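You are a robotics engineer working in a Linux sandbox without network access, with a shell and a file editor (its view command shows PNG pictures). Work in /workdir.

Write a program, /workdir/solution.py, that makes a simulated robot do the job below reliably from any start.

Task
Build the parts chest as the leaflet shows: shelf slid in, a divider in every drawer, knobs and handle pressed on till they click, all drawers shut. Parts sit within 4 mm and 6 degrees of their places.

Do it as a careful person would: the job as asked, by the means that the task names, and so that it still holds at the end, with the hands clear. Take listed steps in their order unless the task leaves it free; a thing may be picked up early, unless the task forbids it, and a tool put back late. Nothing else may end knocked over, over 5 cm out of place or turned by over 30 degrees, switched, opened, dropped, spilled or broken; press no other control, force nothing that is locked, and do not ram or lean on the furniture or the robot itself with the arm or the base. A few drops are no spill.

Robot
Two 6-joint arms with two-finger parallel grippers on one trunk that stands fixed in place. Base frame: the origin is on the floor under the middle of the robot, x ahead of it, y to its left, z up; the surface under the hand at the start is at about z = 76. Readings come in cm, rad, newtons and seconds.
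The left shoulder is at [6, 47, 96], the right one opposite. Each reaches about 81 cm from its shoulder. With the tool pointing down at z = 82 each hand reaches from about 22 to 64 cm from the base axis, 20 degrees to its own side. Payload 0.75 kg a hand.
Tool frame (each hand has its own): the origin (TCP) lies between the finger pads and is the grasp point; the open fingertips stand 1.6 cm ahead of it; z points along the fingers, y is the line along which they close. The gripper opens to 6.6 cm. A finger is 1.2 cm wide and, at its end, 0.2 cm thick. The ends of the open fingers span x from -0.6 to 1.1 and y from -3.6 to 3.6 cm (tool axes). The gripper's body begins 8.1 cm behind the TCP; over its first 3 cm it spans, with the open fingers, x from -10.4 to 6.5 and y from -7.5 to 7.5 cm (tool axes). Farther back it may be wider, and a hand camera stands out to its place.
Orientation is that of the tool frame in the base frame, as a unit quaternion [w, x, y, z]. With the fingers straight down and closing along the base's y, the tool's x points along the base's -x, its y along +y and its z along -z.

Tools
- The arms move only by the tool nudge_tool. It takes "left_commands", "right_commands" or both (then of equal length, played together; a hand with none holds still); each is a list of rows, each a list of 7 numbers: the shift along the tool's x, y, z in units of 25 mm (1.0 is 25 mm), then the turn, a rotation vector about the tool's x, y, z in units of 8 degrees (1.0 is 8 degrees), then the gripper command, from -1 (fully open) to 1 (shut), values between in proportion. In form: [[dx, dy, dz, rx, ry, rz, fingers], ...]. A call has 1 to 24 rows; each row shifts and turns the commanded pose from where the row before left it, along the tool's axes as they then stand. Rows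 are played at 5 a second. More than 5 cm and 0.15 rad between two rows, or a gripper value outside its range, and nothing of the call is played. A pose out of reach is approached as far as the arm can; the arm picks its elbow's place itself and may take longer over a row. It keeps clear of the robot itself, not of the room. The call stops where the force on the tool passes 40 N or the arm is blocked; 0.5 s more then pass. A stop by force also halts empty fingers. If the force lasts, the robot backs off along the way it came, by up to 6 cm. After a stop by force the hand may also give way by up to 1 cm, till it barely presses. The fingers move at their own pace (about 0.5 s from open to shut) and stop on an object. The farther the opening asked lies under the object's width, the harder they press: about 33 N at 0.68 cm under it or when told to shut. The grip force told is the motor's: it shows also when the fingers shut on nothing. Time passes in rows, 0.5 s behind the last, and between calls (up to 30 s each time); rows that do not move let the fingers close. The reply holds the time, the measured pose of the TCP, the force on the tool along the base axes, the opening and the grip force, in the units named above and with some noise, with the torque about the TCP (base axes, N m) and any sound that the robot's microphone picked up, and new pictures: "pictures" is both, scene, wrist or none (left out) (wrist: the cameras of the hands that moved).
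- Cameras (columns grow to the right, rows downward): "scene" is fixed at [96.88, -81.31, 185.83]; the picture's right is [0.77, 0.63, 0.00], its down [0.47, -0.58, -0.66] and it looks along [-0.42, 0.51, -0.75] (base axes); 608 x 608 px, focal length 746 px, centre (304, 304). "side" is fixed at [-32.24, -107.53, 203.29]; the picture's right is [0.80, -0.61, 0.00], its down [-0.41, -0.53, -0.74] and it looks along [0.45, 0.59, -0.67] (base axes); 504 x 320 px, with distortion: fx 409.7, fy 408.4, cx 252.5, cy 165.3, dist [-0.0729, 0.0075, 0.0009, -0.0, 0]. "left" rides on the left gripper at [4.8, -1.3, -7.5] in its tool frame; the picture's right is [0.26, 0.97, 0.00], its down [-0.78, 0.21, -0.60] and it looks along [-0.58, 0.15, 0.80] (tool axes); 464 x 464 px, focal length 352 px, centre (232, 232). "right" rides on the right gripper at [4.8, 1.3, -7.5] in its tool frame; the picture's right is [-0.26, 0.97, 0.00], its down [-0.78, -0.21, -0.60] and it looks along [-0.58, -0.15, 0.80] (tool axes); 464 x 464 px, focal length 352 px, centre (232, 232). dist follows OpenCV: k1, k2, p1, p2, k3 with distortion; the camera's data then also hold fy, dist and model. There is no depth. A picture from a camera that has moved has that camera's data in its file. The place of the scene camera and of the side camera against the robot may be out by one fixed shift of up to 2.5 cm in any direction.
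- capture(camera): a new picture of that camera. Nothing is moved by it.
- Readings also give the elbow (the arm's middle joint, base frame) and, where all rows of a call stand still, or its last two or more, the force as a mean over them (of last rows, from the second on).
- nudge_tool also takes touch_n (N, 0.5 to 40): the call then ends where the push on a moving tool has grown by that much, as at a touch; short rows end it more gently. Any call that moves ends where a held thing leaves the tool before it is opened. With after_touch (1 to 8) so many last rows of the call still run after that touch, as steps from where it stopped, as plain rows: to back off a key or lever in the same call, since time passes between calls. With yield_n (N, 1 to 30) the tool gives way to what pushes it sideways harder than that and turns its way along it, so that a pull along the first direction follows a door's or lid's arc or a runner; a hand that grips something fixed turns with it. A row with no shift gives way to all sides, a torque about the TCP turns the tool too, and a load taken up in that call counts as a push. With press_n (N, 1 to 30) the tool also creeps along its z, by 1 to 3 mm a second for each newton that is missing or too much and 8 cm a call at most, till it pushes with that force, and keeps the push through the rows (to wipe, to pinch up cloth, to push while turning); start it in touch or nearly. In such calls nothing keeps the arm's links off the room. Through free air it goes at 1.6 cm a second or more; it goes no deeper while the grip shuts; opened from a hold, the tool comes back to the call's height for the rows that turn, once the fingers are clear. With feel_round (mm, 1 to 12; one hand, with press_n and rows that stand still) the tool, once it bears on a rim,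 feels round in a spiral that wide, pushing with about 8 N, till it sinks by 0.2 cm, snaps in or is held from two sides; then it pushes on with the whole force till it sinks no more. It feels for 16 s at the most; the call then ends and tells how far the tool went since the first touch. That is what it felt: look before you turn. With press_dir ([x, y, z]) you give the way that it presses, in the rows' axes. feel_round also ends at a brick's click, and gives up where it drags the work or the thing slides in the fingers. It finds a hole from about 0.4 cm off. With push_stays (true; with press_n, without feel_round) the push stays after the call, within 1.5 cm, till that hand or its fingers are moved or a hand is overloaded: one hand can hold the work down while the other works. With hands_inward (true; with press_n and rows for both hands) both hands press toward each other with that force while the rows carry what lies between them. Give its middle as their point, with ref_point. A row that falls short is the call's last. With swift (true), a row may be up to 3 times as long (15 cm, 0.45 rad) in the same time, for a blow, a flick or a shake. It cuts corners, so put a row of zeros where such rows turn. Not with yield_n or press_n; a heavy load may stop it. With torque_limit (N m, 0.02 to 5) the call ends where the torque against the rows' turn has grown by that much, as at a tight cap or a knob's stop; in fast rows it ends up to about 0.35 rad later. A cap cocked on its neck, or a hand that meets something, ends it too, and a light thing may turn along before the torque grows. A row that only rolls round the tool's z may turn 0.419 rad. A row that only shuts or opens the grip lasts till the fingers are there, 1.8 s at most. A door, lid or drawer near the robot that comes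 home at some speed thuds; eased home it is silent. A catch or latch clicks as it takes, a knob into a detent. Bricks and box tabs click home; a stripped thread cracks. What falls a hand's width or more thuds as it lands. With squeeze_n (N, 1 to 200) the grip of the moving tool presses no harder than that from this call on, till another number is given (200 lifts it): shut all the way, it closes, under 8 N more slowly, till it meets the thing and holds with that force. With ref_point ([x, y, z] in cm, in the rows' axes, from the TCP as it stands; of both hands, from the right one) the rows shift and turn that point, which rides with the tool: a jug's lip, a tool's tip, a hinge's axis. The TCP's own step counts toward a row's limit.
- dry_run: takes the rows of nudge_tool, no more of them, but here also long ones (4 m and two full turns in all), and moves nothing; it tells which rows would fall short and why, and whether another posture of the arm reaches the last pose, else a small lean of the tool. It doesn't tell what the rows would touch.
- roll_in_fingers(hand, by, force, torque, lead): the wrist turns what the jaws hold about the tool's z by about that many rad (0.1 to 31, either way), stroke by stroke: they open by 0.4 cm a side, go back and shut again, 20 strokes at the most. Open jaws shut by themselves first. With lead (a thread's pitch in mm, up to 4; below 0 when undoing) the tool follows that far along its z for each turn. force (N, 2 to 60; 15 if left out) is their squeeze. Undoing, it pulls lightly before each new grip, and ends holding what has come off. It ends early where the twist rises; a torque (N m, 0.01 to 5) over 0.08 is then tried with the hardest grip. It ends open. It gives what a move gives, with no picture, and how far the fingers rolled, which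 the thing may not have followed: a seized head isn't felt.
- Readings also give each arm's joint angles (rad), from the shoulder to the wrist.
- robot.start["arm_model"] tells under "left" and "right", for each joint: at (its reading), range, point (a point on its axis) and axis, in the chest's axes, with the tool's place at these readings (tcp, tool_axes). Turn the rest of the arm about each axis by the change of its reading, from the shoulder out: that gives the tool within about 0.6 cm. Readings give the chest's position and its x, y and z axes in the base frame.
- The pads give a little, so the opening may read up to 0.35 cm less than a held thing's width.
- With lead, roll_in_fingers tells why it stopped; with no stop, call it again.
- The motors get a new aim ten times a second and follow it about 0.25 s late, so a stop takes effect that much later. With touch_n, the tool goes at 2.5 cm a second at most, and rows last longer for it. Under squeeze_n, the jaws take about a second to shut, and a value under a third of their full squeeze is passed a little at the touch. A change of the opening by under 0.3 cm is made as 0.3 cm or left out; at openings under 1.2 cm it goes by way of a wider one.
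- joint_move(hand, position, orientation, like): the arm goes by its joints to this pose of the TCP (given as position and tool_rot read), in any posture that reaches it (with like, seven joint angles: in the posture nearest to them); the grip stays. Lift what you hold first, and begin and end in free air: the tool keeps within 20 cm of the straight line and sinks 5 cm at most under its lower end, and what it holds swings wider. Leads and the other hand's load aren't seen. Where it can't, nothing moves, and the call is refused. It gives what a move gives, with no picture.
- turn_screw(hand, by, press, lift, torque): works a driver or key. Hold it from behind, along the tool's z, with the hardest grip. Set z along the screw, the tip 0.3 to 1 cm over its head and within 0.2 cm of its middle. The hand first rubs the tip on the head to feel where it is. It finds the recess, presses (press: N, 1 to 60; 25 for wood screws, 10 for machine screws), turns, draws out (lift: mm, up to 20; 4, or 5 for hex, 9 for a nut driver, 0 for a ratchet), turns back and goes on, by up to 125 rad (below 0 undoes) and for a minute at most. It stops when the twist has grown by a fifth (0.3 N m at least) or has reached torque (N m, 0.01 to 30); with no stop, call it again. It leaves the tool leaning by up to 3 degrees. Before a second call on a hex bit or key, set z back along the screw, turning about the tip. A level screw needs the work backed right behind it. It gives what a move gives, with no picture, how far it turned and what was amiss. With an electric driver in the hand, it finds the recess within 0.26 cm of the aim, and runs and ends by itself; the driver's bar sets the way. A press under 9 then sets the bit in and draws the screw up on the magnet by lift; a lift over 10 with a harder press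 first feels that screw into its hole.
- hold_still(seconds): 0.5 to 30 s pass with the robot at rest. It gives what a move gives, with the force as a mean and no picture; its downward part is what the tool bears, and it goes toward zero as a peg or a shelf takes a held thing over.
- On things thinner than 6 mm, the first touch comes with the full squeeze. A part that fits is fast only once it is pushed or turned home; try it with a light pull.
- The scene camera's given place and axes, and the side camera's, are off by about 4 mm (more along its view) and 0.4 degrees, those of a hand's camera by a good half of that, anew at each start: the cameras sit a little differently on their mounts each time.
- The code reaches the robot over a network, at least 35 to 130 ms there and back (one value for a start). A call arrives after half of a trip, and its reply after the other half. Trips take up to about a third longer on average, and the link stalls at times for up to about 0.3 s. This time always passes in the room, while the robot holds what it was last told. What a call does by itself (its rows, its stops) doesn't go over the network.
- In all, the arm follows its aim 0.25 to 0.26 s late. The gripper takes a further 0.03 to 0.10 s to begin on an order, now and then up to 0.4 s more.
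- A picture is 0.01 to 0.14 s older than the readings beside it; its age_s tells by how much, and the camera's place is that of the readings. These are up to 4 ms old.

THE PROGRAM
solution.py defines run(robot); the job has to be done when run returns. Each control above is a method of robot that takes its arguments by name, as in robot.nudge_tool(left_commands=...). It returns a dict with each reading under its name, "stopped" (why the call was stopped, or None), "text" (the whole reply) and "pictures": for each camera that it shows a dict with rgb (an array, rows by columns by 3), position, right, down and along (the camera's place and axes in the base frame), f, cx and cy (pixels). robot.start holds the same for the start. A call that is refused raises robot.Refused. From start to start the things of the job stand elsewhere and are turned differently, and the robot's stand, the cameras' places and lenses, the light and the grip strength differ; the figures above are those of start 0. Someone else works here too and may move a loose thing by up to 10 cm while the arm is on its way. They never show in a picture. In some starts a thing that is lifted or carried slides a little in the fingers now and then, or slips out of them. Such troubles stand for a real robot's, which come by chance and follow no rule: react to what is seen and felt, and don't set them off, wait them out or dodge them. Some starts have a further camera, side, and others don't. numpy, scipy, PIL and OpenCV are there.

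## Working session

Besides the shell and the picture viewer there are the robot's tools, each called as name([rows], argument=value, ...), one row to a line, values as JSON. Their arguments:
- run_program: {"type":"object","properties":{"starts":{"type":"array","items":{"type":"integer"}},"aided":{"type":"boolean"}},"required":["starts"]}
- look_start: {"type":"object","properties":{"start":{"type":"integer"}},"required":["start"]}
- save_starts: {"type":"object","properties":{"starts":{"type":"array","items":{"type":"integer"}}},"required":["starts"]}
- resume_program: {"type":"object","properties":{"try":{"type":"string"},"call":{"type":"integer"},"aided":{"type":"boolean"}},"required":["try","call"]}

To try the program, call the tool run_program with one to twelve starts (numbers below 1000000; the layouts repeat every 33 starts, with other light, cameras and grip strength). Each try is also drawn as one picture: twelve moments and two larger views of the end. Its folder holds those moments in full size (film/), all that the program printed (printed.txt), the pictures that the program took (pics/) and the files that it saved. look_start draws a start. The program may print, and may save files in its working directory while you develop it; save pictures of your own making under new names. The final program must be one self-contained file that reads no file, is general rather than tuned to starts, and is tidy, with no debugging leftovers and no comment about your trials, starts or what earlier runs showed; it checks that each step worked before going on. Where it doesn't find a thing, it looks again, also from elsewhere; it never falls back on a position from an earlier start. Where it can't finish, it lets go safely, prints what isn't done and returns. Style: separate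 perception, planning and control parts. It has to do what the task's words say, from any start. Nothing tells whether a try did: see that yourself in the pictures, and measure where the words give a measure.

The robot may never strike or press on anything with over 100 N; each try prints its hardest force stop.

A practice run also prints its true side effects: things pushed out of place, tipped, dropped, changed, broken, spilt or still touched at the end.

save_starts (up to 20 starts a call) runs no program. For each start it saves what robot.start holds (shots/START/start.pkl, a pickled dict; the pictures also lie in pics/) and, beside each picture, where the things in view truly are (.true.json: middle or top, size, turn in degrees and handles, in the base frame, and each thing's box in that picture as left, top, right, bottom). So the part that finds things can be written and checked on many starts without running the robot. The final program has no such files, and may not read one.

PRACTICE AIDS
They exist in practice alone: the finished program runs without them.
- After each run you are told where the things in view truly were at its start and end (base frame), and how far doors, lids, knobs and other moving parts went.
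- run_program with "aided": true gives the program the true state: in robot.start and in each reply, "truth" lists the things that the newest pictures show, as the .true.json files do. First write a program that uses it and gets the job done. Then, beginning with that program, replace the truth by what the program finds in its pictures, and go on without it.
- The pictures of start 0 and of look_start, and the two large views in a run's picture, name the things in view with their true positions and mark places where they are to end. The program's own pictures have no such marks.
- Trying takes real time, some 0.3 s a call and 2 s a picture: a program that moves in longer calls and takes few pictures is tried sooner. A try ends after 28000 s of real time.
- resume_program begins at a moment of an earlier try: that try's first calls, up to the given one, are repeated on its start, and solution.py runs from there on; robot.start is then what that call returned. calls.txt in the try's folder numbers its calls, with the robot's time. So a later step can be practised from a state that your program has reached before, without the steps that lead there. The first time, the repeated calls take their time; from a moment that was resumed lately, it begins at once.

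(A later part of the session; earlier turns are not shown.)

```bash
cd /workdir/dev; cat src/30_views.py src/40_edges.py
```

```text
# ---------------------------------------------------------------------------
# Perception: pictures and self-calibration
# ---------------------------------------------------------------------------


STUFFS = ("bench", "steel", "wood", "red", "green")


class View:
    """One picture of a hand's camera; its place and colours follow that arm's calibration."""

    def __init__(self, picture, arm, motors, opening):
        self.rgb = picture["rgb"]
        self.focal = picture["f"]
        self.centre = np.array([picture["cx"], picture["cy"]]) - 0.5
        self.arm, self.motors, self.opening = arm, motors, opening
        self.update()

    def update(self):
        self.tool = self.arm.forward(self.motors + self.arm.offsets)
        self.camera = self.tool @ self.arm.mount

    def tones(self):
        """Lightness, warmth and greenness on a log scale, in which a change counts alike in light and shade."""
        balanced = cv2.transform(self.rgb.astype(np.float32), np.c_[np.diag(1 / self.arm.bench_colour), [16] * 3])
        logs = cv2.log(cv2.GaussianBlur(balanced, (0, 0), 0.7))
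        return cv2.transform(logs, np.array([[1 / 3, 1 / 3, 1 / 3], [1.5, 0, -1.5], [-1, 2, -1]]))

    def stuffs(self):
        """For each stuff, how much each pixel looks like it, from 0 to 255."""
        light, warm, green = cv2.split(cv2.blur(self.tones, (3, 3)))
        leafy = ramp(green, 0.09, 0.17) * ramp(warm, 0.1, -0.05)
        layers = (ramp(np.abs(warm), 0.17, 0.1) * ramp(np.abs(green), 0.07, 0.04) * ramp(light, 3.7, 4.1),
                  ramp(warm, -0.1, -0.3) * (1 - leafy), ramp(warm, 0.2, 0.4) * ramp(green, -0.12, -0.02),
                  ramp(green, -0.15, -0.35), leafy)
        return {name: (255 * layer).astype(np.uint8) for name, layer in zip(STUFFS, layers)}

    def clear(self):
        """The pixels that the hand's own fingers leave free."""
        mask = np.ones(self.rgb.shape[:2], np.uint8)
        for side, index in itertools.product((1, -1), range(len(FINGER) - 1)):
            corners = np.vstack([finger_corners(FINGER[index + k], self.opening, side) for k in (0, 1)])
            pixels, depths = self.project(apply(self.tool, corners))
            hull = cv2.convexHull(np.clip(pixels[depths > 0.2], -9000, 9000).astype(np.int32))
            cv2.fillConvexPoly(mask, hull, 0)
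        return cv2.erode(mask, np.ones((9, 9), np.uint8), borderValue=0)

    def sample(self, image, points):
        cells = np.clip(self.project(points)[0] + 0.5, 0, np.array(image.shape[1::-1]) - 1).astype(int)
        return image[cells[..., 1], cells[..., 0]]

    def shows(self, points):
        return (self.project(points)[1] > 1) & (self.sample(self.clear, points) > 0)

    def shows_in_hand(self, points):
        """Which points lie between the fingers with neither finger before them."""
        local, eye = apply(inverse(self.tool), points), self.arm.mount[:3, 3]
        x, y, z = (local + np.linspace(0.01, 0.6, 25)[:, None, None] * (eye - local)).T
        low, high, inner, _ = (np.interp(-z, -FINGER[:, 0], column) for column in FINGER.T[1:])
        blocked = (z < 1.7) & (x > low - 0.1) & (x < high + 0.1) & (np.abs(y) > self.opening / 2 + inner - 0.02)
        return (np.abs(local[:, 1]) < self.opening / 2 + 0.3) & (np.abs(local[:, 2]) < 5) & ~blocked.any(1)

    def project(self, points):
        """Pixels and depths of points in the base frame."""
        local = (np.asarray(points, float) - self.camera[:3, 3]) @ self.camera[:3, :3]
        depth = local[..., 2]
        return local[..., :2] / np.maximum(depth, 1e-3)[..., None] * self.focal + self.centre, depth

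    def rays(self, pixels):
        flat = (np.asarray(pixels, float) - self.centre) / self.focal
        return flat @ self.camera[:3, :2].T + self.camera[:3, 2]

    def on_level(self, pixels, z):
        rays = self.rays(pixels)
        return self.camera[:3, 3] + rays * ((z - self.camera[2, 3]) / np.minimum(rays[..., 2:], -1e-3))

    def level_homography(self, corner, cell, z):
        """From the cells of a level grid (columns along x, rows along y) to pixels."""
        lens = np.array([[self.focal, 0, self.centre[0]], [0, self.focal, self.centre[1]], [0, 0, 1]])
        origin = np.array([corner[0], corner[1], z]) - self.camera[:3, 3]
        return lens @ self.camera[:3, :3].T @ np.c_[X * cell, Y * cell, origin]


def warp(image, homography, size):
    return cv2.warpPerspective(image, homography, size, flags=cv2.INTER_LINEAR | cv2.WARP_INVERSE_MAP)


def bench_colour(views):
    """The bench's colour in one camera's pictures: the commonest among the bright pixels."""
    pixels = np.vstack([view.rgb[::6, ::6][view.clear[::6, ::6] > 0] for view in views]).astype(float)
    logs = np.log(pixels[(pixels.mean(1) > 90) & (pixels.max(1) < 250)] + 1)
    logs -= logs.mean(1, keepdims=True)
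    colour = np.median(logs, axis=0)
    for _ in range(5):
        colour = logs[np.linalg.norm(logs - colour, axis=1) < 0.05].mean(0)
    return np.exp(colour)


def bench_features(view, cell=0.1, size=520):
    """Pixels, places and descriptors of the specks on the bench, found in a view from straight above."""
    middle = view.on_level(view.centre, TABLE_Z)[:2]
    corner = middle - cell * size / 2
    corner[0] = max(corner[0], 35.0)
    homography = view.level_homography(corner, cell, TABLE_Z)
    grey = cv2.cvtColor(view.rgb, cv2.COLOR_RGB2GRAY)
    top = warp(grey, homography, (size, size))
    mask = cv2.erode((top > 0.4 * np.percentile(grey, 80)).astype(np.uint8), np.ones((9, 9), np.uint8))
    keys, descriptors = cv2.SIFT_create(900, contrastThreshold=0.008).detectAndCompute(top, mask)
    if descriptors is None:
        return np.zeros((0, 2)), np.zeros((0, 2)), np.zeros((0, 128), np.float32)
    cells = np.array([key.pt for key in keys]) - 0.25
    places = corner + cells * cell
    near = np.linalg.norm(places - view.camera[:2, 3], axis=1) < 1.7 * (view.camera[2, 3] - TABLE_Z)
    return cv2.perspectiveTransform(cells[None], homography)[0][near], places[near], descriptors[near]


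def match_features(first, second, reach=7.0):
    """Indices of the features that two views share on one plane."""
    (_, places_a, a), (_, places_b, b) = first, second
    if min(len(a), len(b)) < 12:
        return None
    keep_a = np.flatnonzero(np.all((places_a > places_b.min(0) - 3) & (places_a < places_b.max(0) + 3), 1))
    keep_b = np.flatnonzero(np.all((places_b > places_a.min(0) - 3) & (places_b < places_a.max(0) + 3), 1))
    if min(len(keep_a), len(keep_b)) < 30:
        return None
    pairs = np.array([(keep_a[best.queryIdx], keep_b[best.trainIdx])
                      for best, other in cv2.BFMatcher().knnMatch(a[keep_a], b[keep_b], 2)
                      if best.distance < 0.8 * other.distance], int).reshape(-1, 2)
    pairs = pairs[np.linalg.norm(places_a[pairs[:, 0]] - places_b[pairs[:, 1]], axis=1) < reach]
    if len(pairs) < 10:
        return None
    _, agree = cv2.findHomography(places_a[pairs[:, 0]], places_b[pairs[:, 1]], cv2.RANSAC, 0.2)
    return pairs[agree.ravel() > 0] if agree is not None and agree.sum() >= 10 else None


def bench_point_slopes(view, pixels):
    """Where pixels meet the bench, how that moves with the arm's calibration, and how far off it is."""
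    eye = view.camera[:3, 3]
    points = view.on_level(pixels, TABLE_Z)
    rays = points - eye
    twists = np.zeros((6, 12))
    twists[:, :6] = view.arm.jacobian(view.motors + view.arm.offsets, eye)
    twists[:3, 6:9] = twists[3:, 9:] = view.tool[:3, :3]
    moves = twists[:3].T + cross(twists[3:].T[None], rays[:, None])
    slopes = moves[..., :2] - moves[..., 2:] * (rays[:, :2] / rays[:, 2:])[:, None]
    return points[:, :2], slopes.transpose(0, 2, 1), np.sum(rays ** 2, 1) / -rays[:, 2]


def calibrate(arms, views):
    """Finds both arms' joint offsets and camera mounts so that their views of the bench agree.

    Returns the typical disagreement that is left, in cm, and the number of agreeing points.
    """
    features = [bench_features(view) for view in views]
    links = []
    for i, j in itertools.combinations(range(len(views)), 2):
        pairs = match_features(features[i], features[j])
        if pairs is not None:
            links.append((i, j, features[i][0][pairs[:, 0]], features[j][0][pairs[:, 1]]))
    if not links:
        return math.inf, 0
    spread = np.tile(np.r_[np.array([1.5, 0.6, 0.8, 3, 3, 4]) * DEG, [0.25] * 3, [0.2 * DEG] * 3], 2)
    values = np.concatenate([arms[side].calibration for side in SIDES])
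    for step in range(16):
        normal, pull, gaps = np.diag(spread ** -2.0), -values / spread ** 2, []
        for i, j, pixels_i, pixels_j in links:
            rows, miss, distance = np.zeros((len(pixels_i), 2, 24)), 0.0, 0.0
            for view, pixels, sign in ((views[i], pixels_i, 1), (views[j], pixels_j, -1)):
                points, slopes, far = bench_point_slopes(view, pixels)
                first = 12 * SIDES.index(view.arm.side)
                rows[:, :, first:first + 12] += sign * slopes
                miss, distance = miss + sign * points, distance + far
            gap = np.linalg.norm(miss, axis=1)
            noise = max(0.001, 0.04 * 0.6 ** step) * distance
            weights = np.repeat(1 / (noise ** 2 + gap ** 2) / (1 + len(gap) / 25), 2)
            rows = rows.reshape(-1, 24)
            normal += rows.T @ (rows * weights[:, None])
            pull -= rows.T @ (weights * miss.ravel())
            gaps.append(gap)
        values = values + np.linalg.solve(normal, pull)
        for index, side in enumerate(SIDES):
            arms[side].set_calibration(values[12 * index:12 * index + 12])
        for view in views:
            view.update()
    gaps = np.concatenate(gaps)
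    return float(np.median(gaps)), int(np.sum(gaps < 0.15))
# ---------------------------------------------------------------------------
# Perception: fitting a shape's edges to pictures
# ---------------------------------------------------------------------------

PROFILE = np.arange(-40, 41)
RANDOM = np.random.default_rng(0)


class Solids:
    """The boxes of several placed shapes, for rays and distances."""

    def __init__(self, placed):
        placed = list(placed)
        self.centres = np.reshape([point for shape, frame in placed for point in apply(frame, shape.centres)], (-1, 3))
        self.halves = np.reshape([half for shape, _ in placed for half in shape.halves], (-1, 3))
        self.axes = np.reshape([frame[:3, :3] for shape, frame in placed for _ in shape.halves], (-1, 3, 3))

    def local(self, points, chosen=slice(None)):
        return (points[None] - self.centres[chosen, None]) @ self.axes[chosen]

    def hide(self, eye, points, slack=0.04):
        """Which points lie behind a box as seen from the eye."""
        start = self.local(eye[None])
        ways = self.local(points) - start + 1e-9
        halves = np.maximum(self.halves - slack, 0.02)[:, None]
        first, second = (-halves - start) / ways, (halves - start) / ways
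        enter, leave = np.minimum(first, second).max(2), np.maximum(first, second).min(2)
        return np.any((enter < leave) & (enter < 0.995) & (leave > 0), axis=0)


def lump_outlines(lumps, view):
    """Places and spans of the outlines of round bodies; the nearer ones hide the farther."""
    points, spans, hulls = [], [], []
    for lump in sorted(lumps, key=lambda cloud: np.linalg.norm(cloud.mean(0) - view.camera[:3, 3])):
        pixels = view.project(lump)[0].astype(np.float32)
        order = cv2.convexHull(pixels, returnPoints=False).ravel()
        for first, second in zip(order, np.roll(order, 1)):
            middle = tuple(map(float, (pixels[first] + pixels[second]) / 2))
            if all(cv2.pointPolygonTest(hull, middle, True) < -1 for hull in hulls):
                points.append((lump[first] + lump[second]) / 2)
                spans.append(lump[second] - lump[first])
        hulls.append(pixels[order])
    return np.array(points), np.array(spans)


def seen_pieces(shape, frame, view, solids):
    """Places and spans of the pieces of a shape's edges that a picture can show."""
    eye = view.camera[:3, 3]
    points, spans = apply(frame, shape.points), shape.spans @ frame[:3, :3].T
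    across = cross(spans, points - eye)
    points = points + across * (shape.radii / (np.linalg.norm(across, axis=1) + 1e-9))[:, None]
    if shape.lumps:
        points, spans = lump_outlines([apply(frame, lump) for lump in shape.lumps], view)
    seen = view.shows(points) | view.shows_in_hand(points)
    seen[seen] = ~solids.hide(eye, points[seen])
    return points[seen], spans[seen]


def edge_profiles(shape, frame, views, others, ways):
    """For each piece of edge: how edge-like the picture is across it, and how the ways of moving shift it.

    Shifts are in steps of the profile, which are a pixel or less apart for small ways.
    """
    solids = Solids(list(others) + [(shape, frame)] * shape.opaque)
    strengths, slopes, steps = [np.zeros((0, len(PROFILE)))], [np.zeros((0, len(ways)))], [np.zeros(0)]
    for view in views:
        points, spans = seen_pieces(shape, frame, view, solids)
        pixels = view.project(points)[0]
        along = view.project(points + spans / 2)[0] - view.project(points - spans / 2)[0]
        lengths = np.linalg.norm(along, axis=1)
        long = lengths > 1.5
        if not long.any():
            continue
        points, pixels, along = points[long], pixels[long], along[long]
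        normals = along[:, ::-1] * (1, -1) / lengths[long, None]
        moves = ways[:, None, :3] + cross(ways[:, None, 3:], (points - frame[:3, 3])[None])
        slope = 100 * np.sum((view.project(points + moves / 100)[0] - pixels) * normals, axis=2).T
        step = np.maximum(0.4, np.linalg.norm(slope, axis=1) * 2.5 / PROFILE[-1])
        samples = (pixels[:, None, None] + (normals * step[:, None])[:, None, None] * PROFILE[:, None]
                   + along[:, None, None] * np.linspace(-0.4, 0.4, 5)[:, None, None]).astype(np.float32)
        samples = samples.reshape(-1, len(PROFILE), 2)
        tones = cv2.remap(view.tones, samples, None, cv2.INTER_LINEAR, borderMode=cv2.BORDER_REPLICATE)
        change = np.gradient(tones.reshape(len(points), 5, -1, 3).mean(1), axis=1)
        contrast = np.linalg.norm(change, axis=2) / np.minimum(step, 1.0)[:, None]
        clear = cv2.remap(view.clear, samples, None, cv2.INTER_NEAREST).reshape(len(points), 5, -1).min(1)
        clear[~view.shows(points)] = 1
        strengths.append(np.where(clear > 0, contrast / (contrast + 0.06), 0.3))
        slopes.append(slope / step[:, None])
        steps.append(step)
    return np.vstack(strengths).astype(np.float32), np.vstack(slopes), np.concatenate(steps)


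def sample_profiles(strengths, shifts):
    """Each profile's strength at a number of shifts."""
    rows = np.broadcast_to(np.arange(len(strengths), dtype=np.float32)[:, None], shifts.shape)
    return cv2.remap(strengths, (shifts + PROFILE[-1]).astype(np.float32), np.ascontiguousarray(rows),
                     cv2.INTER_LINEAR, borderMode=cv2.BORDER_REPLICATE)


def best_move(strengths, slopes, count):
    """The mix of the ways of moving that lays the pieces on the strongest edges, by an annealed search."""
    size = slopes.shape[1]
    curvature = slopes.T @ slopes / len(slopes)
    guesses = np.vstack([np.zeros(size), RANDOM.normal(size=(3 * count, size))])
    for blur in (4.0, 2.8, 2.0, 1.4, 1.0, 0.7, 0.4, 0.2, 0.1):
        smooth = cv2.GaussianBlur(strengths, (0, 1), max(blur / 2, 0.5))
        scores = sample_profiles(smooth, slopes @ guesses.T).sum(0) - 0.15 * np.sum(guesses ** 2, axis=1)
        best = guesses[np.argsort(-scores)[:count // 16]]
        stride = np.linalg.cholesky(np.linalg.inv(curvature * size / blur ** 2 + np.eye(size) * 16 / blur))
        guesses = np.vstack([best, np.repeat(best, 15, axis=0) + RANDOM.normal(size=(15 * len(best), size)) @ stride.T])
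    return best.mean(0)


def fit_edges(shape, frame, views, ways, others=(), rounds=(1.0, 0.25), count=320):
    """Lays a shape onto its edges in the pictures.

    ways are the twists, one standard deviation long, by which it may be off. Returns the pose,
    the share of the visible pieces that found an edge, and the number of those pieces.
    """
    ways = np.array(ways, float)
    for scale in rounds:
        strengths, slopes, _ = edge_profiles(shape, frame, views, others, ways * scale)
        if len(slopes) < 6:
            return frame, 0.0, 0
        frame = nudged(frame, best_move(strengths, slopes, count) @ ways * scale)
    return (frame, *edge_support(shape, frame, views, others))


def edge_support(shape, frame, views, others=()):
    strengths = edge_profiles(shape, frame, views, others, np.zeros((1, 6)))[0]
    if not len(strengths):
        return 0.0, 0
    here = strengths[:, PROFILE[-1] - 2:PROFILE[-1] + 3].max(1)
    return float(np.mean(np.clip((here - np.median(strengths, axis=1)) / 0.25, 0, 1))), len(here)


def level_ways(shift, turn):
    return [np.r_[X * shift, 0, 0, 0], np.r_[Y * shift, 0, 0, 0], np.r_[0, 0, 0, Z * turn]]


def tilting_ways(lift, tilt):
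    return [np.r_[Z * lift, 0, 0, 0], np.r_[0, 0, 0, X * tilt], np.r_[0, 0, 0, Y * tilt]]


def held_ways(tool, frame, slide, swivel, wobble=1.0 * DEG):
    """A thing between the pads may slide along them and swivel on them, but hardly move otherwise."""
    x, y, z = tool[:3, :3].T
    lever = frame[:3, 3] - apply(tool, Z * 0.8)
    return ([np.r_[shift, 0, 0, 0] for shift in (x * slide, y * 0.04, z * slide)]
            + [np.r_[cross(turn, lever), turn] for turn in (x * wobble, y * swivel, z * wobble)])
```

```bash
cd /workdir/dev; cat src/45_finding.py src/50_world.py src/52_grips.py
```

```text
# ---------------------------------------------------------------------------
# Perception: finding things by their colour in charts of the bench
# ---------------------------------------------------------------------------

WHOLE_BENCH = np.array([(30.0, -76.0), (86.0, 68.0)])


class Chart:
    """Several views laid over each other on a level grid; columns run along x and rows along y."""

    def __init__(self, views, area=WHOLE_BENCH, cell=0.35):
        self.views, self.corner, self.cell = views, np.array(area[0], float), cell
        self.size = tuple(int(count) for count in (area[1] - self.corner) / cell)
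        self.places = self.corner + cell * np.stack(np.meshgrid(*map(np.arange, self.size)), -1)
        self.open = np.ones(self.size[::-1], bool)

    def share(self, stuff, height, prior=0.0):
        """How far the views agree that each cell at a height shows a stuff, and the weight of those views."""
        total, weight = np.zeros(self.open.shape, np.float32), np.zeros(self.open.shape, np.float32)
        for view in self.views:
            homography = view.level_homography(self.corner, self.cell, TABLE_Z + height)
            columns, rows = (np.arange(count, dtype=np.float32) for count in self.size)
            depth = (homography[2, 0] * columns + homography[2, 2]).astype(np.float32) \
                + (homography[2, 1] * rows).astype(np.float32)[:, None]
            usable = view.clear if stuff == "green" else view.clear & (view.stuffs["green"] < 128)
            layers = warp(cv2.merge([view.stuffs[stuff] * usable, usable * 255]), homography, self.size)
            sharpness = np.where(depth > 1, 30 / np.maximum(depth, 18), 0) ** 3 / 255
            total += sharpness * layers[..., 0]
            weight += sharpness * layers[..., 1]
        return (total + 0.15 * prior) / (weight + 0.15) * self.open, weight

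    def covered(self, outline):
        cells = np.round((np.asarray(outline)[:, :2] - self.corner) / self.cell * 16).astype(np.int32)
        return cv2.fillConvexPoly(np.zeros(self.open.shape, np.uint8), cv2.convexHull(cells), 1, shift=4) > 0

    def stencil(self, rectangles, yaw, radius):
        image = np.zeros((2 * radius + 1,) * 2, np.uint8)
        for x0, x1, y0, y1 in rectangles:
            corners = np.array([(x0, y0), (x1, y0), (x1, y1), (x0, y1)]) @ rot_z(yaw)[:2, :2].T
            cv2.fillConvexPoly(image, np.round((corners / self.cell + radius) * 16).astype(np.int32), 255, shift=4)
        return image.astype(np.float32)

    def matches(self, share, inside, around, yaws, apart, most, least=0.3):
        """The best poses and scores of a pattern that has the stuff inside and none around it."""
        radius = int(np.max(np.hypot(*np.abs(np.array(around)).reshape(-1, 2, 2).max(2).T)) / self.cell) + 2
        best, turned = np.full(share.shape, -1, np.float32), np.zeros(share.shape)
        for yaw in yaws:
            core = self.stencil(inside, yaw, radius)
            rim = np.maximum(self.stencil(around, yaw, radius) - cv2.dilate(core, None), 0)
            score = cv2.filter2D(share, -1, core / core.sum() - rim / rim.sum(), borderType=cv2.BORDER_CONSTANT)
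            turned[score > best] = yaw
            best = np.maximum(best, score)
        found = []
        while len(found) < most and best.max() > least:
            cell = np.unravel_index(best.argmax(), best.shape)
            found.append((flat_pose(*self.places[cell], turned[cell]), float(best[cell])))
            best[np.linalg.norm(self.places - self.places[cell], axis=2) < apart] = -1
        return found

    def slabs(self, share, shape, most, least=0.3, rim=1.2, step=7.5):
        """Poses and scores of patches with a shape's outline."""
        x, y = shape.high[:2] - self.cell / 2
        return self.matches(share, [(-x, x, -y, y)], [(-x - rim, x + rim, -y - rim, y + rim)],
                            np.arange(-90, 90, step) * DEG, 1.8 * min(x, y), most, least)


def around(frame, reach):
    return frame[:2, 3] + np.array([[-reach], [reach]])


def nearest_views(views, frame, count):
    """The views that show a place, the closest first."""
    showing = [view for view in views if view.shows(frame[:3, 3] + Z)]
    return sorted(showing, key=lambda view: np.linalg.norm(view.camera[:3, 3] - frame[:3, 3]))[:count]


def facing(shape, feature, frame, views, others):
    """The frame or its opposite, whichever has the feature of the front where the pictures show it."""
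    def evidence(candidate):
        support, count = edge_support(feature, candidate, views, [(shape, candidate), *others])
        return (support - 0.4) * count
    return max((frame, turned(frame)), key=evidence)


def find_leaflet(chart):
    share = 1 - chart.share("bench", 0.3, prior=0.3)[0] ** 0.5
    found = chart.matches(share, [(0, 7, -20.5, 20.5)], [(-4, 7, -25, 25)], np.arange(-30, 31, 3) * DEG, 30, 1)
    if not found:
        return None
    frame = found[0][0] @ pose(axes=rot_y(LEAFLET_LEAN))
    return fit_edges(LEAFLET, frame, chart.views, level_ways(0.7, 1.5 * DEG))[0]


def find_case(chart, others):
    share = chart.share("green", CASE_TOP, prior=0.6)[0] ** 3
    for frame, _ in chart.slabs(share, CASE, 1):
        views = nearest_views(chart.views, shifted(frame, Z * 7), 8)
        frame = fit_edges(CASE, frame, views, level_ways(0.5, 3 * DEG) + tilting_ways(0.05, 0)[:1], others)[0]
        return facing(CASE, CASE_MOUTH, frame, views, others)
    return None


def find_drawers(chart, others, most):
    found = []
    for frame, _ in chart.slabs(chart.share("steel", DRAWER_TOP)[0] ** 1.5, DRAWER, most + 3, rim=0.9):
        views = nearest_views(chart.views, frame, 4)
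        frame, support, _ = fit_edges(DRAWER, frame, views, level_ways(0.3, 4 * DEG), others)
        if support > 0.45:
            found.append((support, facing(DRAWER, DRAWER_HOLE, frame, views, others)))
    return [frame for _, frame in sorted(found, key=lambda entry: -entry[0])[:most]]


def find_shelf(chart, others):
    """The shelf may lie on the bench, on its rest or half on it."""
    fits = []
    for flat, _ in chart.slabs(chart.share("steel", 1.2)[0], SHELF, 1):
        views = nearest_views(chart.views, flat, 4)
        ways = level_ways(0.4, 3 * DEG) + tilting_ways(0.5, 6 * DEG)
        fits += [fit_edges(SHELF, shifted(flat, Z * height), views, ways, others, (1.0, 0.5, 0.2))
                 for height in (0.3, 1.0, 1.7)]
    return best_fit(fits, 0.4)


def best_fit(fits, least):
    fits = [(support - 2 / count, frame) for frame, support, count in fits if support > least]
    return max(fits, key=lambda entry: entry[0])[1] if fits else None


def find_handle(chart, others):
    """The handle lies on its side, in the open."""
    share = np.sqrt(chart.share("steel", 0.6)[0])
    share = np.maximum(share - cv2.morphologyEx(share, cv2.MORPH_OPEN, np.ones((int(2.2 / chart.cell),) * 2)), 0)
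    bars = [(-0.2, 0.2, -3.2, 3.2), (0.5, 2.6, 3.8, 4.2), (0.5, 2.6, -4.2, -3.8)]
    ways = level_ways(0.25, 4 * DEG) + tilting_ways(0.15, 3 * DEG)
    fits = []
    for flat, score in chart.matches(share, bars, [(-1.5, 4.2, -5.4, 5.4)], np.arange(0, 360, 7.5) * DEG, 3, 4, 0.15):
        frame = flat @ pose((BAR_Z, 0, 0.55), rot_y(-math.pi / 2))
        frame, support, count = fit_edges(HANDLE, frame, nearest_views(chart.views, frame, 4), ways, others)
        fits.append((frame, support * (0.5 + score), count))
    return best_fit(fits, 0.35)


def find_knobs(chart, most):
    share = chart.share("red", KNOB_RADIUS)[0]
    found = chart.matches(share, [(-0.5, 0.5, -0.5, 0.5)], [(-2.2, 2.2, -2.2, 2.2)], [0.0], 1.6, most, least=0.4)
    return [aim_knob(nearest_views(chart.views, flat, 4), flat) for flat, _ in found]


def aim_knob(views, near):
    """The pose of a knob that lies on its side: the red middle, and the way its steel pin points."""
    chart = Chart(views, around(near, 2.6), 0.1)
    red, steel = chart.share("red", KNOB_RADIUS)[0], chart.share("steel", KNOB_RADIUS)[0]
    weights = red ** 4 * (np.linalg.norm(chart.places - near[:2, 3], axis=2) < 1.6) + 1e-9
    middle = np.tensordot(weights, chart.places, 2) / weights.sum()
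    offsets = chart.places - middle
    pin = steel ** 2 * (np.abs(np.linalg.norm(offsets, axis=2) - 1.3) < 0.3)
    bearings = np.arctan2(offsets[..., 1], offsets[..., 0])
    yaws = np.arange(0, 360, 6) * DEG
    scores = np.array([np.sum(pin * np.exp(12 * np.cos(bearings - yaw) - 12)) for yaw in yaws])
    peaks = np.flatnonzero((scores >= np.roll(scores, 1)) & (scores >= np.roll(scores, -1)))
    fits = [fit_edges(KNOB, flat_pose(*middle, yaws[peak], TABLE_Z + KNOB_RADIUS) @ pose(X * KNOB_LENGTH / 2),
                      views[:2], level_ways(0.12, 7 * DEG), count=160)
            for peak in sorted(peaks, key=lambda index: -scores[index])[:3]]
    return max(fits, key=lambda fit: fit[1])[0]


def find_woodwork(chart):
    """The two strips, the rack and the shelf's rest, as far as they show."""
    found = []
    share = np.sqrt(chart.share("wood", 1.3, prior=0.1)[0])
    share[chart.places[..., 1] > 30] = 0
    for shape in (LONG_STRIP, RACK, SHORT_STRIP):
        filled = cv2.morphologyEx(share, cv2.MORPH_CLOSE, np.ones((4, 4))) if shape is RACK else share
        for frame, _ in chart.slabs(filled, shape, 1, step=4):
            frame = fit_edges(shape, frame, nearest_views(chart.views, frame, 4), level_ways(0.3, 2 * DEG))[0]
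            share[chart.covered(footprint(shape, frame, 1.2))] = 0
            found.append((shape, frame))
    rails = [(-3.8, 3.8, 4.4, 5.7), (-3.8, 3.8, -5.7, -4.4), (-1, 1, -4.4, 4.4)]
    rests = chart.matches(share, rails, [(-5, 5, -7, 7)], np.arange(-90, 90, 5) * DEG, 9, 1, 0.25)
    return found + [(REST, frame) for frame, _ in rests]


def footprint(shape, frame, margin=0.0):
    bounds = zip(shape.low - margin, shape.high + margin)
    return apply(frame, list(itertools.product(*bounds)))[:, :2]


def find_bench_edge(chart):
    """The x at which the bench begins."""
    profile = np.median(chart.share("bench", 0, prior=0.5)[0], axis=0)
    xs = chart.places[0, :, 0]
    return float(np.max(xs[(profile < 0.6) & (xs < 44)], initial=xs[0])) + chart.cell


def find_clutter(chart, things, edge):
    """Places of whatever else stands on the bench; its height is not known."""
    share, weight = chart.share("bench", 1.0, prior=0.5)
    foreign = (share < 0.3) & (weight > 0.2) & (chart.places[..., 0] > edge + 8) & chart.open
    for shape, frame in things:
        foreign &= ~chart.covered(footprint(shape, frame, 3.5))
    _, labels, sizes, _ = cv2.connectedComponentsWithStats(foreign.astype(np.uint8))
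    return chart.places[foreign & (sizes[labels, cv2.CC_STAT_AREA] * chart.cell ** 2 > 25)]


def find_things(views):
    """Shapes and poses of all that stands loose on the bench, the bench's edge and the clutter."""
    chart, open_chart = Chart(views), Chart(views)
    things = []

    def add(shape, frames, margin=0.6):
        for frame in frames:
            if frame is not None:
                things.append((shape, frame))
                open_chart.open &= ~chart.covered(footprint(shape, frame, margin))

    edge = find_bench_edge(chart)
    leaflet = find_leaflet(chart)
    if leaflet is not None:
        things.append((LEAFLET, leaflet))
        chart.open &= ~chart.covered(apply(leaflet, [(x, y, 0) for x in (2, 40) for y in (-24, 24)]))
        open_chart.open &= chart.open
    add(CASE, [find_case(open_chart, [])])
    tall = [entry for entry in things if entry[0] is CASE]
    things += find_woodwork(open_chart)
    things += [(KNOB, frame) for frame in find_knobs(open_chart, 6)]
    add(SHELF, [find_shelf(open_chart, tall)])
    add(DRAWER, find_drawers(open_chart, tall, 6), 1.0)
    add(HANDLE, [find_handle(open_chart, tall)])
    return things, edge, find_clutter(chart, things, edge)
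# ---------------------------------------------------------------------------
# Planning: what stands where, and what is in the way
# ---------------------------------------------------------------------------


class Thing:
    """A loose thing, with the shapes and seats of the parts that have been fitted to it."""

    def __init__(self, shape, frame):
        self.shape, self.frame, self.fitted = shape, frame, []

    def placed(self, frame=None):
        frame = self.frame if frame is None else frame
        return [(self.shape, frame)] + [(shape, frame @ seat) for shape, seat in self.fitted]

    def has(self, shape):
        return any(shape is fitted for fitted, _ in self.fitted)

    @property
    def underside(self):
        return np.vstack([apply(seat, shape.underside) for shape, seat in self.placed(np.eye(4))
                          if shape is self.shape or shape is KNOB])


class World:
    def __init__(self, things, edge, clutter):
        self.things, self.edge, self.clutter = things, edge, clutter

    def all(self, shape):
        return [thing for thing in self.things if thing.shape is shape]

    def placed(self, *without):
        return [entry for thing in self.things if thing not in without for entry in thing.placed()]

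    def relief(self, *without):
        return Relief(self.placed(*without), self.clutter)


class Relief:
    """The height of all that stands on the bench, on a grid."""

    CELL, CORNER, SIZE = 0.2, np.array([26.0, -80.0]), (310, 780)

    def __init__(self, placed, clutter):
        self.heights = np.zeros(self.SIZE[::-1], np.float32)
        cells = self.cells(clutter)
        self.heights[cells[1], cells[0]] = 60
        self.heights = cv2.dilate(self.heights, np.ones((15, 15), np.uint8))
        slabs = []
        for shape, frame in placed:
            boxes = zip(shape.centres, shape.halves)
            if shape is LEAFLET:
                boxes = [((4, 0, z), (4, 21, 1)) for z in range(1, 31, 2)]
            elif shape is DRAWER:
                boxes = [(shape.middle, shape.high - shape.middle)]
            for centre, half in boxes:
                corners = apply(frame, centre + half * np.array(list(itertools.product((-1, 1), repeat=3))))
                slabs.append((corners[:, 2].max() - TABLE_Z, corners[:, :2]))
        standing = np.zeros_like(self.heights)
        for height, outline in sorted(slabs, key=lambda slab: slab[0]):
            cells = np.round((outline - self.CORNER) / self.CELL * 16).astype(np.int32)
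            cv2.fillConvexPoly(standing, cv2.convexHull(cells), float(height), shift=4)
        self.heights = np.maximum(self.heights, standing)
        self.widened = {}

    def cells(self, points):
        return [np.clip((points[..., axis] - self.CORNER[axis]) / self.CELL + 0.5, 0, self.SIZE[axis] - 1)
                .astype(np.int32) for axis in (0, 1)]

    def under(self, points, reach):
        """The greatest height within a level distance of each point."""
        radius = round(reach / self.CELL)
        if radius not in self.widened:
            disc = cv2.getStructuringElement(cv2.MORPH_ELLIPSE, (2 * radius + 1,) * 2)
            self.widened[radius] = cv2.dilate(self.heights, disc)
        columns, rows = self.cells(points)
        return self.widened[radius][rows, columns]

    def clears(self, frames, points, margin, radius=0.0, floor=0.0):
        """For each frame, whether balls round these of its points keep a margin from the things.

        From the bare bench they need only keep the distance floor.
        """
        points = apply_each(frames, points)
        heights = self.under(points, margin + radius)
        return np.all(points[..., 2] - radius - TABLE_Z >= np.where(heights > 0, heights + margin, floor), axis=1)

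    def clears_hand(self, tools, opening, margin, floor=0.0):
        return (self.clears(tools, finger_points(round(opening, 1)), margin, floor=floor)
                & self.clears(tools, BALLS, 0.3 + margin, BALL_RADIUS, 0.5))

    def crowding(self, tools, opening):
        """A cost for the hand's nearness to things, infinite where it would touch them."""
        costs = np.where(self.clears_hand(tools, opening, 0.0), 4.0, np.inf)
        for margin, cost in ((0.4, 1.2), (1.0, 0.0)):
            fits = np.flatnonzero(costs < np.inf)
            costs[fits[self.clears_hand(tools[fits], opening, margin)]] = cost
        return costs
# ---------------------------------------------------------------------------
# Planning: the ways to hold each part
# ---------------------------------------------------------------------------


class Grip:
    """The tool's pose in a part's frame, given by the fingertips' place and angles in degrees."""

    def __init__(self, tips, yaw, pitch, width, opening, cost=0.0, lean=0.0):
        self.pose = pose(tips, tool_axes(yaw * DEG, pitch * DEG, lean * DEG)) @ pose(-FINGERTIP)
        self.tips, self.yaw, self.pitch, self.lean = np.array(tips, float), yaw, pitch, lean
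        self.width, self.opening, self.cost = width, opening, cost


def lowest_tips(pitch, gap):
    """The height of the fingertips' middle when their lower corner is a gap above a surface."""
    return gap + 0.5 * abs(math.sin(pitch * DEG))


CASE_GRIPS = [Grip((0, y, CASE_TOP + lowest_tips(pitch, 0.1)), yaw, pitch, 1.4, 3.2,
                   pitch / 25 + abs(math.cos(yaw * DEG)))
              for y in (-SOCKET_Y, SOCKET_Y) for yaw in range(0, 360, 30) for pitch in (0, 20, 35)]

SHELF_GRIPS = [Grip((x * math.cos(yaw * DEG), y, SHELF_PLATE + lowest_tips(pitch, 0.15)), yaw, pitch, 0.12, 2.0,
                    abs(lean) / 2.5 + abs(x) / 5 + 2 * (pitch > 45), lean)
               for y in (-RIB_Y, RIB_Y) for yaw in (0, 180) for lean in (0, -8, 8, -16, 16)
               for x, pitch in ((0, 0), (0, 20), (0, 40), (-2.6, 25), (-2.6, 40), (-2.6, 50))]

DIVIDER_GRIPS = [Grip((0, 0, DIVIDER_TOP - 1.1), yaw, pitch, 0.16, 1.8, pitch / 20)
                 for yaw in (90, -90) for pitch in (0, 15, 30)]

DRAWER_GRIPS = [Grip((x * math.cos(yaw * DEG), 0, z), yaw, pitch, 5.1, 6.2, abs(x) / 5 + (z > 2) * 2 + (pitch < 0))
                for yaw in (0, 180) for z in (1.4, 2.4)
                for x, pitch in ((0, -20), (0, 0), (0.5, 20), (1, 40), (-2.2, 25), (-2.2, 42))]

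KNOB_GRIPS = [Grip((-0.85 + 0.4 * math.sin(pitch * DEG) * math.cos(yaw * DEG), 0,
                    lowest_tips(pitch, 0.2) - KNOB_RADIUS), yaw, pitch, 1.6, opening, (pitch < 0) + (opening < 3))
              for yaw in (0, 180) for pitch in (-20, 0, 20, 40) for opening in (3.2, 2.4)]
```

```bash
cd /workdir/dev; cat src/55_routes.py src/60_control.py src/70_skills.py
```

```text
# ---------------------------------------------------------------------------
# Planning: routes by which parts get from grip to grip, and the hands' paths
# ---------------------------------------------------------------------------

HOVER = 3.5
MOVE_PRICE = 8.0


def hovering(tools):
    """The poses from which the hand goes down to these."""
    return shifted(tools, HOVER * (0.5 * Z - 0.5 * tools[..., :3, 2]))


def pose_costs(arm, relief, tools, opening):
    """What it costs a hand to come down to each pose."""
    costs = np.maximum(arm.strain(tools), arm.strain(hovering(tools)))
    reached = np.flatnonzero(costs < np.inf)
    costs[reached] += relief.crowding(tools[reached], opening)
    return costs


def grip_costs(arm, relief, frames, grips):
    """A table of costs, with a row for each frame of the part and a column for each grip."""
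    return np.stack([pose_costs(arm, relief, frames @ grip.pose, grip.opening) + grip.cost for grip in grips], 1)


def free_spots(world, relief, thing, resting, step=2.0, turn=30):
    """Frames at which the thing can be put down on the bare bench, and a cost for those that are tight."""
    places = np.stack(np.meshgrid(np.arange(world.edge + 3, 68, step), np.arange(-62, 52, step)), -1).reshape(-1, 2)
    places = np.c_[places, np.zeros(len(places))]
    places = places[relief.under(places, 1.0) == 0]
    frames = np.vstack([shifted(np.tile(flat_pose(0, 0, yaw * DEG) @ resting, (len(places), 1, 1)), places)
                        for yaw in range(0, 360, turn)])
    points = apply_each(frames, thing.underside)
    free = (points[..., 0].min(1) > world.edge + 1.0) & (relief.under(points, 0.8).max(1) == 0)
    return frames[free], 1.5 * (relief.under(points[free], 2.0).max(1) > 0)


def plan_move(arms, relief, thing, grips, spots, tightness, worth):
    """The first move (arm, grip, spot) of the cheapest route to a good place, or None to leave the thing be.

    worth gives the cost of going on from each of an array of frames.
    """
    frames = np.vstack([thing.frame[None], spots])
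    to_go = worth(frames) + np.r_[0, tightness]
    if to_go[0] < MOVE_PRICE:
        return None
    holds = [(arm, grip) for arm in arms for grip in grips]
    costs = np.hstack([grip_costs(arm, relief, frames, grips) for arm in arms])
    way = np.linalg.norm(frames[:, :3, 3] - thing.frame[:3, 3], axis=1) / 12
    final, to_go = to_go[0], to_go + way
    for _ in range(3):
        onward = np.min(costs[1:] + to_go[1:, None], axis=0, initial=np.inf)
        to_go = np.minimum(to_go, np.min(costs + onward, axis=1) + MOVE_PRICE + way + np.r_[0, tightness])
    totals = costs[0] + costs[1:] + to_go[1:, None] + MOVE_PRICE
    if min(final, np.min(totals, initial=np.inf)) == np.inf:
        raise Failure(f"no way to bring the {thing.shape.name} where it is needed")
    if final <= np.min(totals, initial=np.inf):
        return None
    spot, hold = np.unravel_index(totals.argmin(), totals.shape)
    return (*holds[hold], spots[spot])


def straight(start, end, step=3.5):
    whole = difference(start, end)
    count = int(max(np.linalg.norm(whole[:3]) / step, np.linalg.norm(whole[3:]) / 0.13)) + 1
    return np.array([nudged(start, whole * (index + 1) / count) for index in range(count)])


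def sweeps(arm, start, end):
    """Ways between two poses that turn about the vertical, the short and the long way round."""
    turn = end[:3, :3] @ start[:3, :3].T
    short = math.atan2(turn[1, 0] - turn[0, 1], turn[0, 0] + turn[1, 1])
    tilt = rotation_vector(rot_z(-short) @ turn)
    for angle in (short, short - math.copysign(2 * math.pi, short)):
        count = int(max(distance(start, end) / 3.5, (abs(angle) + np.linalg.norm(tilt)) / 0.13)) + 1
        tools = [pose(start[:3, 3] + share * (end[:3, 3] - start[:3, 3]),
                      rot_z(share * angle) @ rotation(share * tilt) @ start[:3, :3])
                 for share in np.arange(1, count + 1) / count]
        yield np.array([arm.within_reach(tool, 59.8) for tool in tools[:-1]] + [end])


def swing(arm, start, end):
    """The way between two poses on which all joints turn evenly."""
    first, last = arm.solve(start), arm.solve(end)
    if np.isnan([first, last]).any():
        return end[None]
    count = int(np.sum(np.abs(last - first) * (14, 14, 10, 5, 7, 5))) + 1
    return np.array([arm.forward(first + (last - first) * (index + 1) / count) for index in range(count)])


def plan_path(arm, relief, start, goal, opening, load=None):
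    """Tool poses from start to goal over the things between: legs at whose ends the hand should pause.

    load is the underside of what the hand holds, in the tool's frame; that is carried level and low.
    """
    def clear(tools, margin):
        free = relief.clears_hand(tools, opening, margin, margin)
        return free if load is None else free & relief.clears(tools, load, margin, floor=min(margin, 0.8))

    def smooth(tools):
        q = arm.solve(np.vstack([start[None], tools]))
        return np.all(arm.room(q[1:]) > 0.02) and np.all(np.abs(np.diff(q, axis=0)) < 0.5) and np.all(q[1:, 4] > 0.1)

    levels = sorted({start[2, 3], goal[2, 3], *(min(start[2, 3], goal[2, 3]) + np.array([1.5, 3, 5, 8, 12, 17, 24]))})
    for margin in (1.4, 0.6):
        for level in levels:
            up, over = (arm.within_reach(shifted(end, Z * (level - end[2, 3]))) if level > end[2, 3] else end
                        for end in (start, goal))
            rise = [straight(start, up)] if up is not start else []
            fall = [straight(over, goal)] if over is not goal else []
            for middle in itertools.chain(sweeps(arm, up, over), [swing(arm, up, over)] if load is None else []):
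                legs = [*rise, middle, *fall]
                between = np.vstack([up[None], middle])
                if not smooth(np.vstack(legs)) or not clear(between, margin).all():
                    continue
                if all(clear(leg[:-1], 0.0).all() for leg in rise + fall):
                    return legs
    raise Failure(f"no clear path for the {arm.side} hand")
# ---------------------------------------------------------------------------
# Control: one hand, steered in its true pose against friction and sag
# ---------------------------------------------------------------------------

FULL_OPENING = 6.6
FRICTION_LAG = np.array([0.0045, 0.011, 0.0035, 0.004, 0.002, 0.004])
MOVE_COST = np.array([4.0, 10.0, 4.0, 4.0, 3.0, 2.0])
MAX_ROWS = 24


class Hand:
    """Keeps track of where a hand is and where its motors aim, and moves it."""

    def __init__(self, rig, side, start):
        self.rig, self.side = rig, side
        self.arm = Arm(side, start)
        self.read(start)
        self.aim = self.motors.copy()
        self.sag = np.zeros(6)
        self.grip = 1 - 2 * self.opening / FULL_OPENING
        self.held = self.hold = None

    def read(self, reply):
        self.motors = self.arm.motor_angles(reply)
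        self.opening = reply[self.side + "_opening"]
        self.squeeze = reply[self.side + "_gripper_force"]
        self.force = np.array(reply[self.side + "_wrist_force"], float)

    @property
    def q(self):
        return self.motors + self.arm.offsets

    @property
    def tool(self):
        return self.arm.forward(self.q)

    def joints_for(self, tools):
        q = self.arm.solve(np.array(tools))
        if np.any(self.arm.room(q) < -0.03):
            raise Failure(f"the {self.side} hand cannot reach {np.round(tools[-1][:3, 3], 1)}")
        return q

    def rows_through(self, aims):
        """Rows that take the motors' aim through these joint angles."""
        rows, last = [], self.arm.forward(self.aim)
        for aim in aims:
            goal = self.arm.forward(aim)
            whole = difference(last, goal)
            parts = int(max(np.linalg.norm(whole[:3]) / 4.9, np.linalg.norm(whole[3:]) / 0.147)) + 1
            for _ in range(parts):
                step = np.r_[last[:3, :3].T @ whole[:3] / 2.5, last[:3, :3].T @ whole[3:] / (8 * DEG)]
                rows.append([*map(float, step / parts), float(self.grip)])
                last = nudged(last, whole / parts)
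            self.aim = aim
        return rows

    def aims_along(self, path):
        """Motor aims for a path of true joint angles: each leads its joint by what friction holds back."""
        aims, last = [], self.q
        lead = np.clip(self.aim + self.sag - self.motors, -FRICTION_LAG, FRICTION_LAG)
        for q in path:
            moving = np.abs(q - last) > 0.0007
            lead = np.where(moving, FRICTION_LAG * np.sign(q - last), 0.6 * lead)
            aims.append(q - self.arm.offsets - self.sag + lead)
            last = np.where(moving, q, last)
        self.lead = lead
        return aims

    def learn_sag(self, share):
        """Joints that were led to their place show by their miss how far they hang."""
        led = np.abs(self.lead) >= FRICTION_LAG
        self.sag += np.where(led, share, 0.0) * (self.motors - self.aim + self.lead - self.sag)

    def rows_along(self, legs):
        """Rows along legs of true tool poses, with a pause after each."""
        aims = iter(self.aims_along(self.joints_for(np.vstack(legs))))
        return [row for leg in legs for row in self.rows_through([next(aims) for _ in leg]) + self.still(1)]

    def follow(self, legs, **options):
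        return self.rig.follow({self: legs}, **options)

    def move(self, goal, step=2.0, **options):
        return self.follow([straight(self.tool, goal, step)], **options)

    def still(self, count):
        return [[0.0] * 6 + [float(self.grip)]] * count

    def settle(self, goal, within=0.1, tries=6, point=(0, 0, 0), weights=(1, 1, 1), turn=1.0 * DEG):
        """Corrects until a point of the tool is that near its place; weights are along the base axes."""
        scale = np.r_[np.array(weights) / within, [1 / turn] * 3]
        at = pose(point)
        for attempt in range(tries + 1):
            here = self.tool @ at
            miss = difference(here, goal @ at) * scale
            if np.linalg.norm(miss[:3]) < 1 and np.linalg.norm(miss[3:]) < 1:
                return True
            if attempt < tries:
                slopes = self.arm.jacobian(self.q, here[:3, 3]) * scale[:, None]
                change = np.linalg.solve(slopes.T @ slopes + np.diag((6 * MOVE_COST) ** 2), slopes.T @ miss)
                self.rig.play({self: self.rows_through(self.aims_along([self.q + change]))})
                self.learn_sag(0.5)
        return False

    def set_opening(self, width):
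        self.grip = float(np.clip(1 - 2 * width / FULL_OPENING, -1, 1))

    def open_to(self, width, **options):
        self.set_opening(width)
        return self.rig.play({self: self.still(1)}, **options)

    def look(self):
        return self.rig.look(self)[0]


class Rig:
    """The robot with both its hands."""

    def __init__(self, robot):
        self.robot = robot
        self.hands = {side: Hand(self, side, robot.start) for side in SIDES}
        self.left, self.right = self.hands["left"], self.hands["right"]

    def play(self, rows, pictures="none", **options):
        """Plays rows of one or both hands, in as many calls as that takes, until one is stopped."""
        count = max(map(len, rows.values()))
        rows = {hand: own + hand.still(count - len(own)) for hand, own in rows.items()}
        for first in range(0, count, MAX_ROWS):
            commands = {hand.side + "_commands": own[first:first + MAX_ROWS] for hand, own in rows.items()}
            last = first + MAX_ROWS >= count
            reply = self.robot.nudge_tool(**commands, pictures=pictures if last else "none", **options)
            for hand in self.hands.values():
                hand.read(reply)
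            if reply["stopped"]:
                for hand in rows:
                    hand.aim = hand.motors.copy()
                break
        return reply

    def follow(self, paths, rest=0, **options):
        """Moves one or both hands through free air."""
        reply = self.play({hand: hand.rows_along(legs) + hand.still(rest) for hand, legs in paths.items()}, **options)
        if not reply["stopped"]:
            for hand in paths:
                hand.learn_sag(0.7)
        return reply

    def views(self, reply):
        return [View(reply["pictures"][side], hand.arm, hand.motors, hand.opening)
                for side, hand in self.hands.items() if side in reply["pictures"]]

    def look(self, *hands):
        return self.views(self.play({hand: hand.still(1) for hand in hands}, pictures="wrist"))
# ---------------------------------------------------------------------------
# Control: looking for things, taking them and putting them down
# ---------------------------------------------------------------------------

# TCP x, distance to the hand's own side, z; then yaw, pitch and lean toward the middle, in degrees
TOUR = [((36, 3, 101), (5, 0, 0)), ((44, 8, 101), (55, 5, 0)), ((50, 12, 98), (-70, -10, 22)),
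        ((50, 12, 102), (35, 14, 0)), ((33, 18, 102), (10, -16, 0)), ((51, 22, 103), (25, 0, 0)),
        ((45, 30, 94), (120, -12, -25)), ((33, 33, 102), (10, -18, 0)), ((43, 42, 103), (15, 10, 0)),
        ((42, 60, 99), (85, -8, -12)), ((35, 54, 102), (0, -10, 6)), ((43, 40, 95), (-80, -5, 12))]
PARKED = ((30, 38, 104), (15, 0, 0))


def stop_pose(hand, stop):
    (x, y, z), (yaw, pitch, lean) = stop
    sign = hand.arm.sign
    return pose((x, sign * y, z), tool_axes(-sign * yaw * DEG, pitch * DEG, -sign * lean * DEG))


class Lost(Failure):
    """A thing is not where it was believed to be."""

    def __init__(self, thing):
        super().__init__(f"the {thing.shape.name} is not where it was")
        self.thing = thing


class Worker:
    """The robot with what it knows of the bench."""

    def __init__(self, rig):
        self.rig, self.world = rig, None
        self.left, self.right = rig.left, rig.right
        self.arms = [self.left.arm, self.right.arm]

    def tour(self):
        views = []
        for stops in zip(TOUR, TOUR[6:] + TOUR[:6]):
            paths = {hand: [swing(hand.arm, hand.tool, stop_pose(hand, stop))]
                     for hand, stop in zip((self.right, self.left), stops)}
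            views += self.rig.views(self.rig.follow(paths, rest=2, pictures="wrist"))
        return views

    def first_survey(self):
        views = self.tour()
        keep("tour", views)
        log("calibration", calibrate({arm.side: arm for arm in self.arms}, views))
        for arm in self.arms:
            arm.bench_colour = bench_colour([view for view in views if view.arm is arm])
        placed, edge, clutter = find_things(views)
        self.world = World([Thing(*entry) for entry in placed], edge, clutter)
        for rack in self.world.all(RACK):
            self.world.things += [Thing(DIVIDER, rack.frame @ pose((0, y, 0.8), rot_z(math.pi / 2)))
                                  for y in 3.2 * np.arange(-2.5, 3)]
        for hand in (self.left, self.right):
            self.park(hand)

    def travel(self, hand, goal, **options):
        load = None if hand.held is None else apply(hand.hold, hand.held.underside)
        opening = hand.opening if hand.held else max(hand.opening, (1 - hand.grip) / 2 * FULL_OPENING)
        legs = plan_path(hand.arm, self.world.relief(hand.held), hand.tool, goal, opening, load)
        reply = hand.follow(legs, **options)
        if reply["stopped"]:
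            raise Failure(reply["stopped"])
        return reply

    def park(self, hand):
        if distance(hand.tool, stop_pose(hand, PARKED)) > 5:
            self.travel(hand, stop_pose(hand, PARKED))

    def other(self, hand):
        return self.left if hand is self.right else self.right

    def measure(self, thing, views, shift=0.3, turn=3 * DEG):
        """Sharpens the pose of a thing that stands on the bench."""
        others = [entry for entry in self.world.placed(thing) if entry[0] in (CASE, DRAWER)]
        frame = thing.frame
        if thing.shape is KNOB:
            frame = aim_knob(views, frame @ pose(-X * KNOB_LENGTH / 2))
        ways = level_ways(shift, turn)
        if thing.shape in (SHELF, HANDLE):
            ways += tilting_ways(0.15, 1.5 * DEG)
        frame, support, count = fit_edges(thing.shape, frame, views, ways, others)
        log("measure", thing.shape.name, desc(frame), dd(thing.frame, frame), round(support, 2), count)
        shot("m", views[-1], [(thing.shape, frame)])
        if support < 0.3:
            raise Lost(thing)
        thing.frame = frame

    def measure_hold(self, hand, view=None):
        view, thing = view or hand.look(), hand.held
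        frame = view.tool @ hand.hold
        fitted, support, count = fit_edges(thing.shape, frame, [view], held_ways(view.tool, frame, 0.2, 3 * DEG))
        log("hold", thing.shape.name, dd(frame, fitted), round(support, 2), count, hand.opening)
        shot("h", view, [(thing.shape, fitted)])
        hand.hold = inverse(view.tool) @ fitted
        thing.frame = fitted

    def best_grip(self, hand, thing, grips):
        costs = grip_costs(hand.arm, self.world.relief(thing), thing.frame[None], grips)[0]
        if costs.min() == np.inf:
            raise Failure(f"the {hand.side} hand cannot take the {thing.shape.name}")
        return grips[costs.argmin()]

    def close_on(self, hand, thing, grip):
        hand.set_opening(grip.opening)
        views = self.rig.views(self.travel(hand, hovering(thing.frame @ grip.pose), rest=1, pictures="wrist"))
        self.measure(thing, views)
        goal = thing.frame @ grip.pose
        near = blend(goal, hovering(goal), 0.7 if thing.shape is DRAWER else 0.5)
        hand.move(near)
        hand.settle(near, 0.15, 3)
        hand.move(goal, 1.0)
        hand.settle(goal, 0.15, 3)
        log("at grip", dd(goal, hand.tool))
        hand.open_to(0)
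        st(hand, "closed")
        if not -0.45 < hand.opening - grip.width < 0.25:
            raise Failure(f"missed the {thing.shape.name}")
        hand.held, hand.hold = thing, inverse(hand.tool) @ thing.frame
        off = difference(hand.hold, inverse(grip.pose))
        hand.hold = nudged(inverse(grip.pose), -off * (1, 0, 1, 0, 1, 0))

    def take(self, hand, thing, grip, lift=1.6):
        self.close_on(hand, thing, grip)
        reply = hand.move(hand.arm.within_reach(shifted(hand.tool, Z * lift)), 1.0, rest=1, pictures="wrist")
        st(hand, "lifted")
        self.measure_hold(hand, self.rig.views(reply)[0])

    def let_go(self, hand, opening):
        hand.open_to(opening)
        hand.held = hand.hold = None
        hand.move(hand.arm.within_reach(hovering(hand.tool)))

    def put(self, hand, frame, opening):
        thing = hand.held
        reply = self.travel(hand, hand.arm.within_reach(shifted(frame @ inverse(hand.hold), Z * 1.6)), rest=1, pictures="wrist")
        self.measure_hold(hand, self.rig.views(reply)[0])
        goal = frame @ inverse(hand.hold)
        hand.move(shifted(goal, Z * 0.4), 1.0)
        hand.move(shifted(goal, -Z * 0.1), 0.5)
        st(hand, "put")
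        landed = hand.tool @ hand.hold
        thing.frame = nudged(frame, difference(frame, landed) * (1, 1, 0, 0, 0, 1))
        self.let_go(hand, opening)
```

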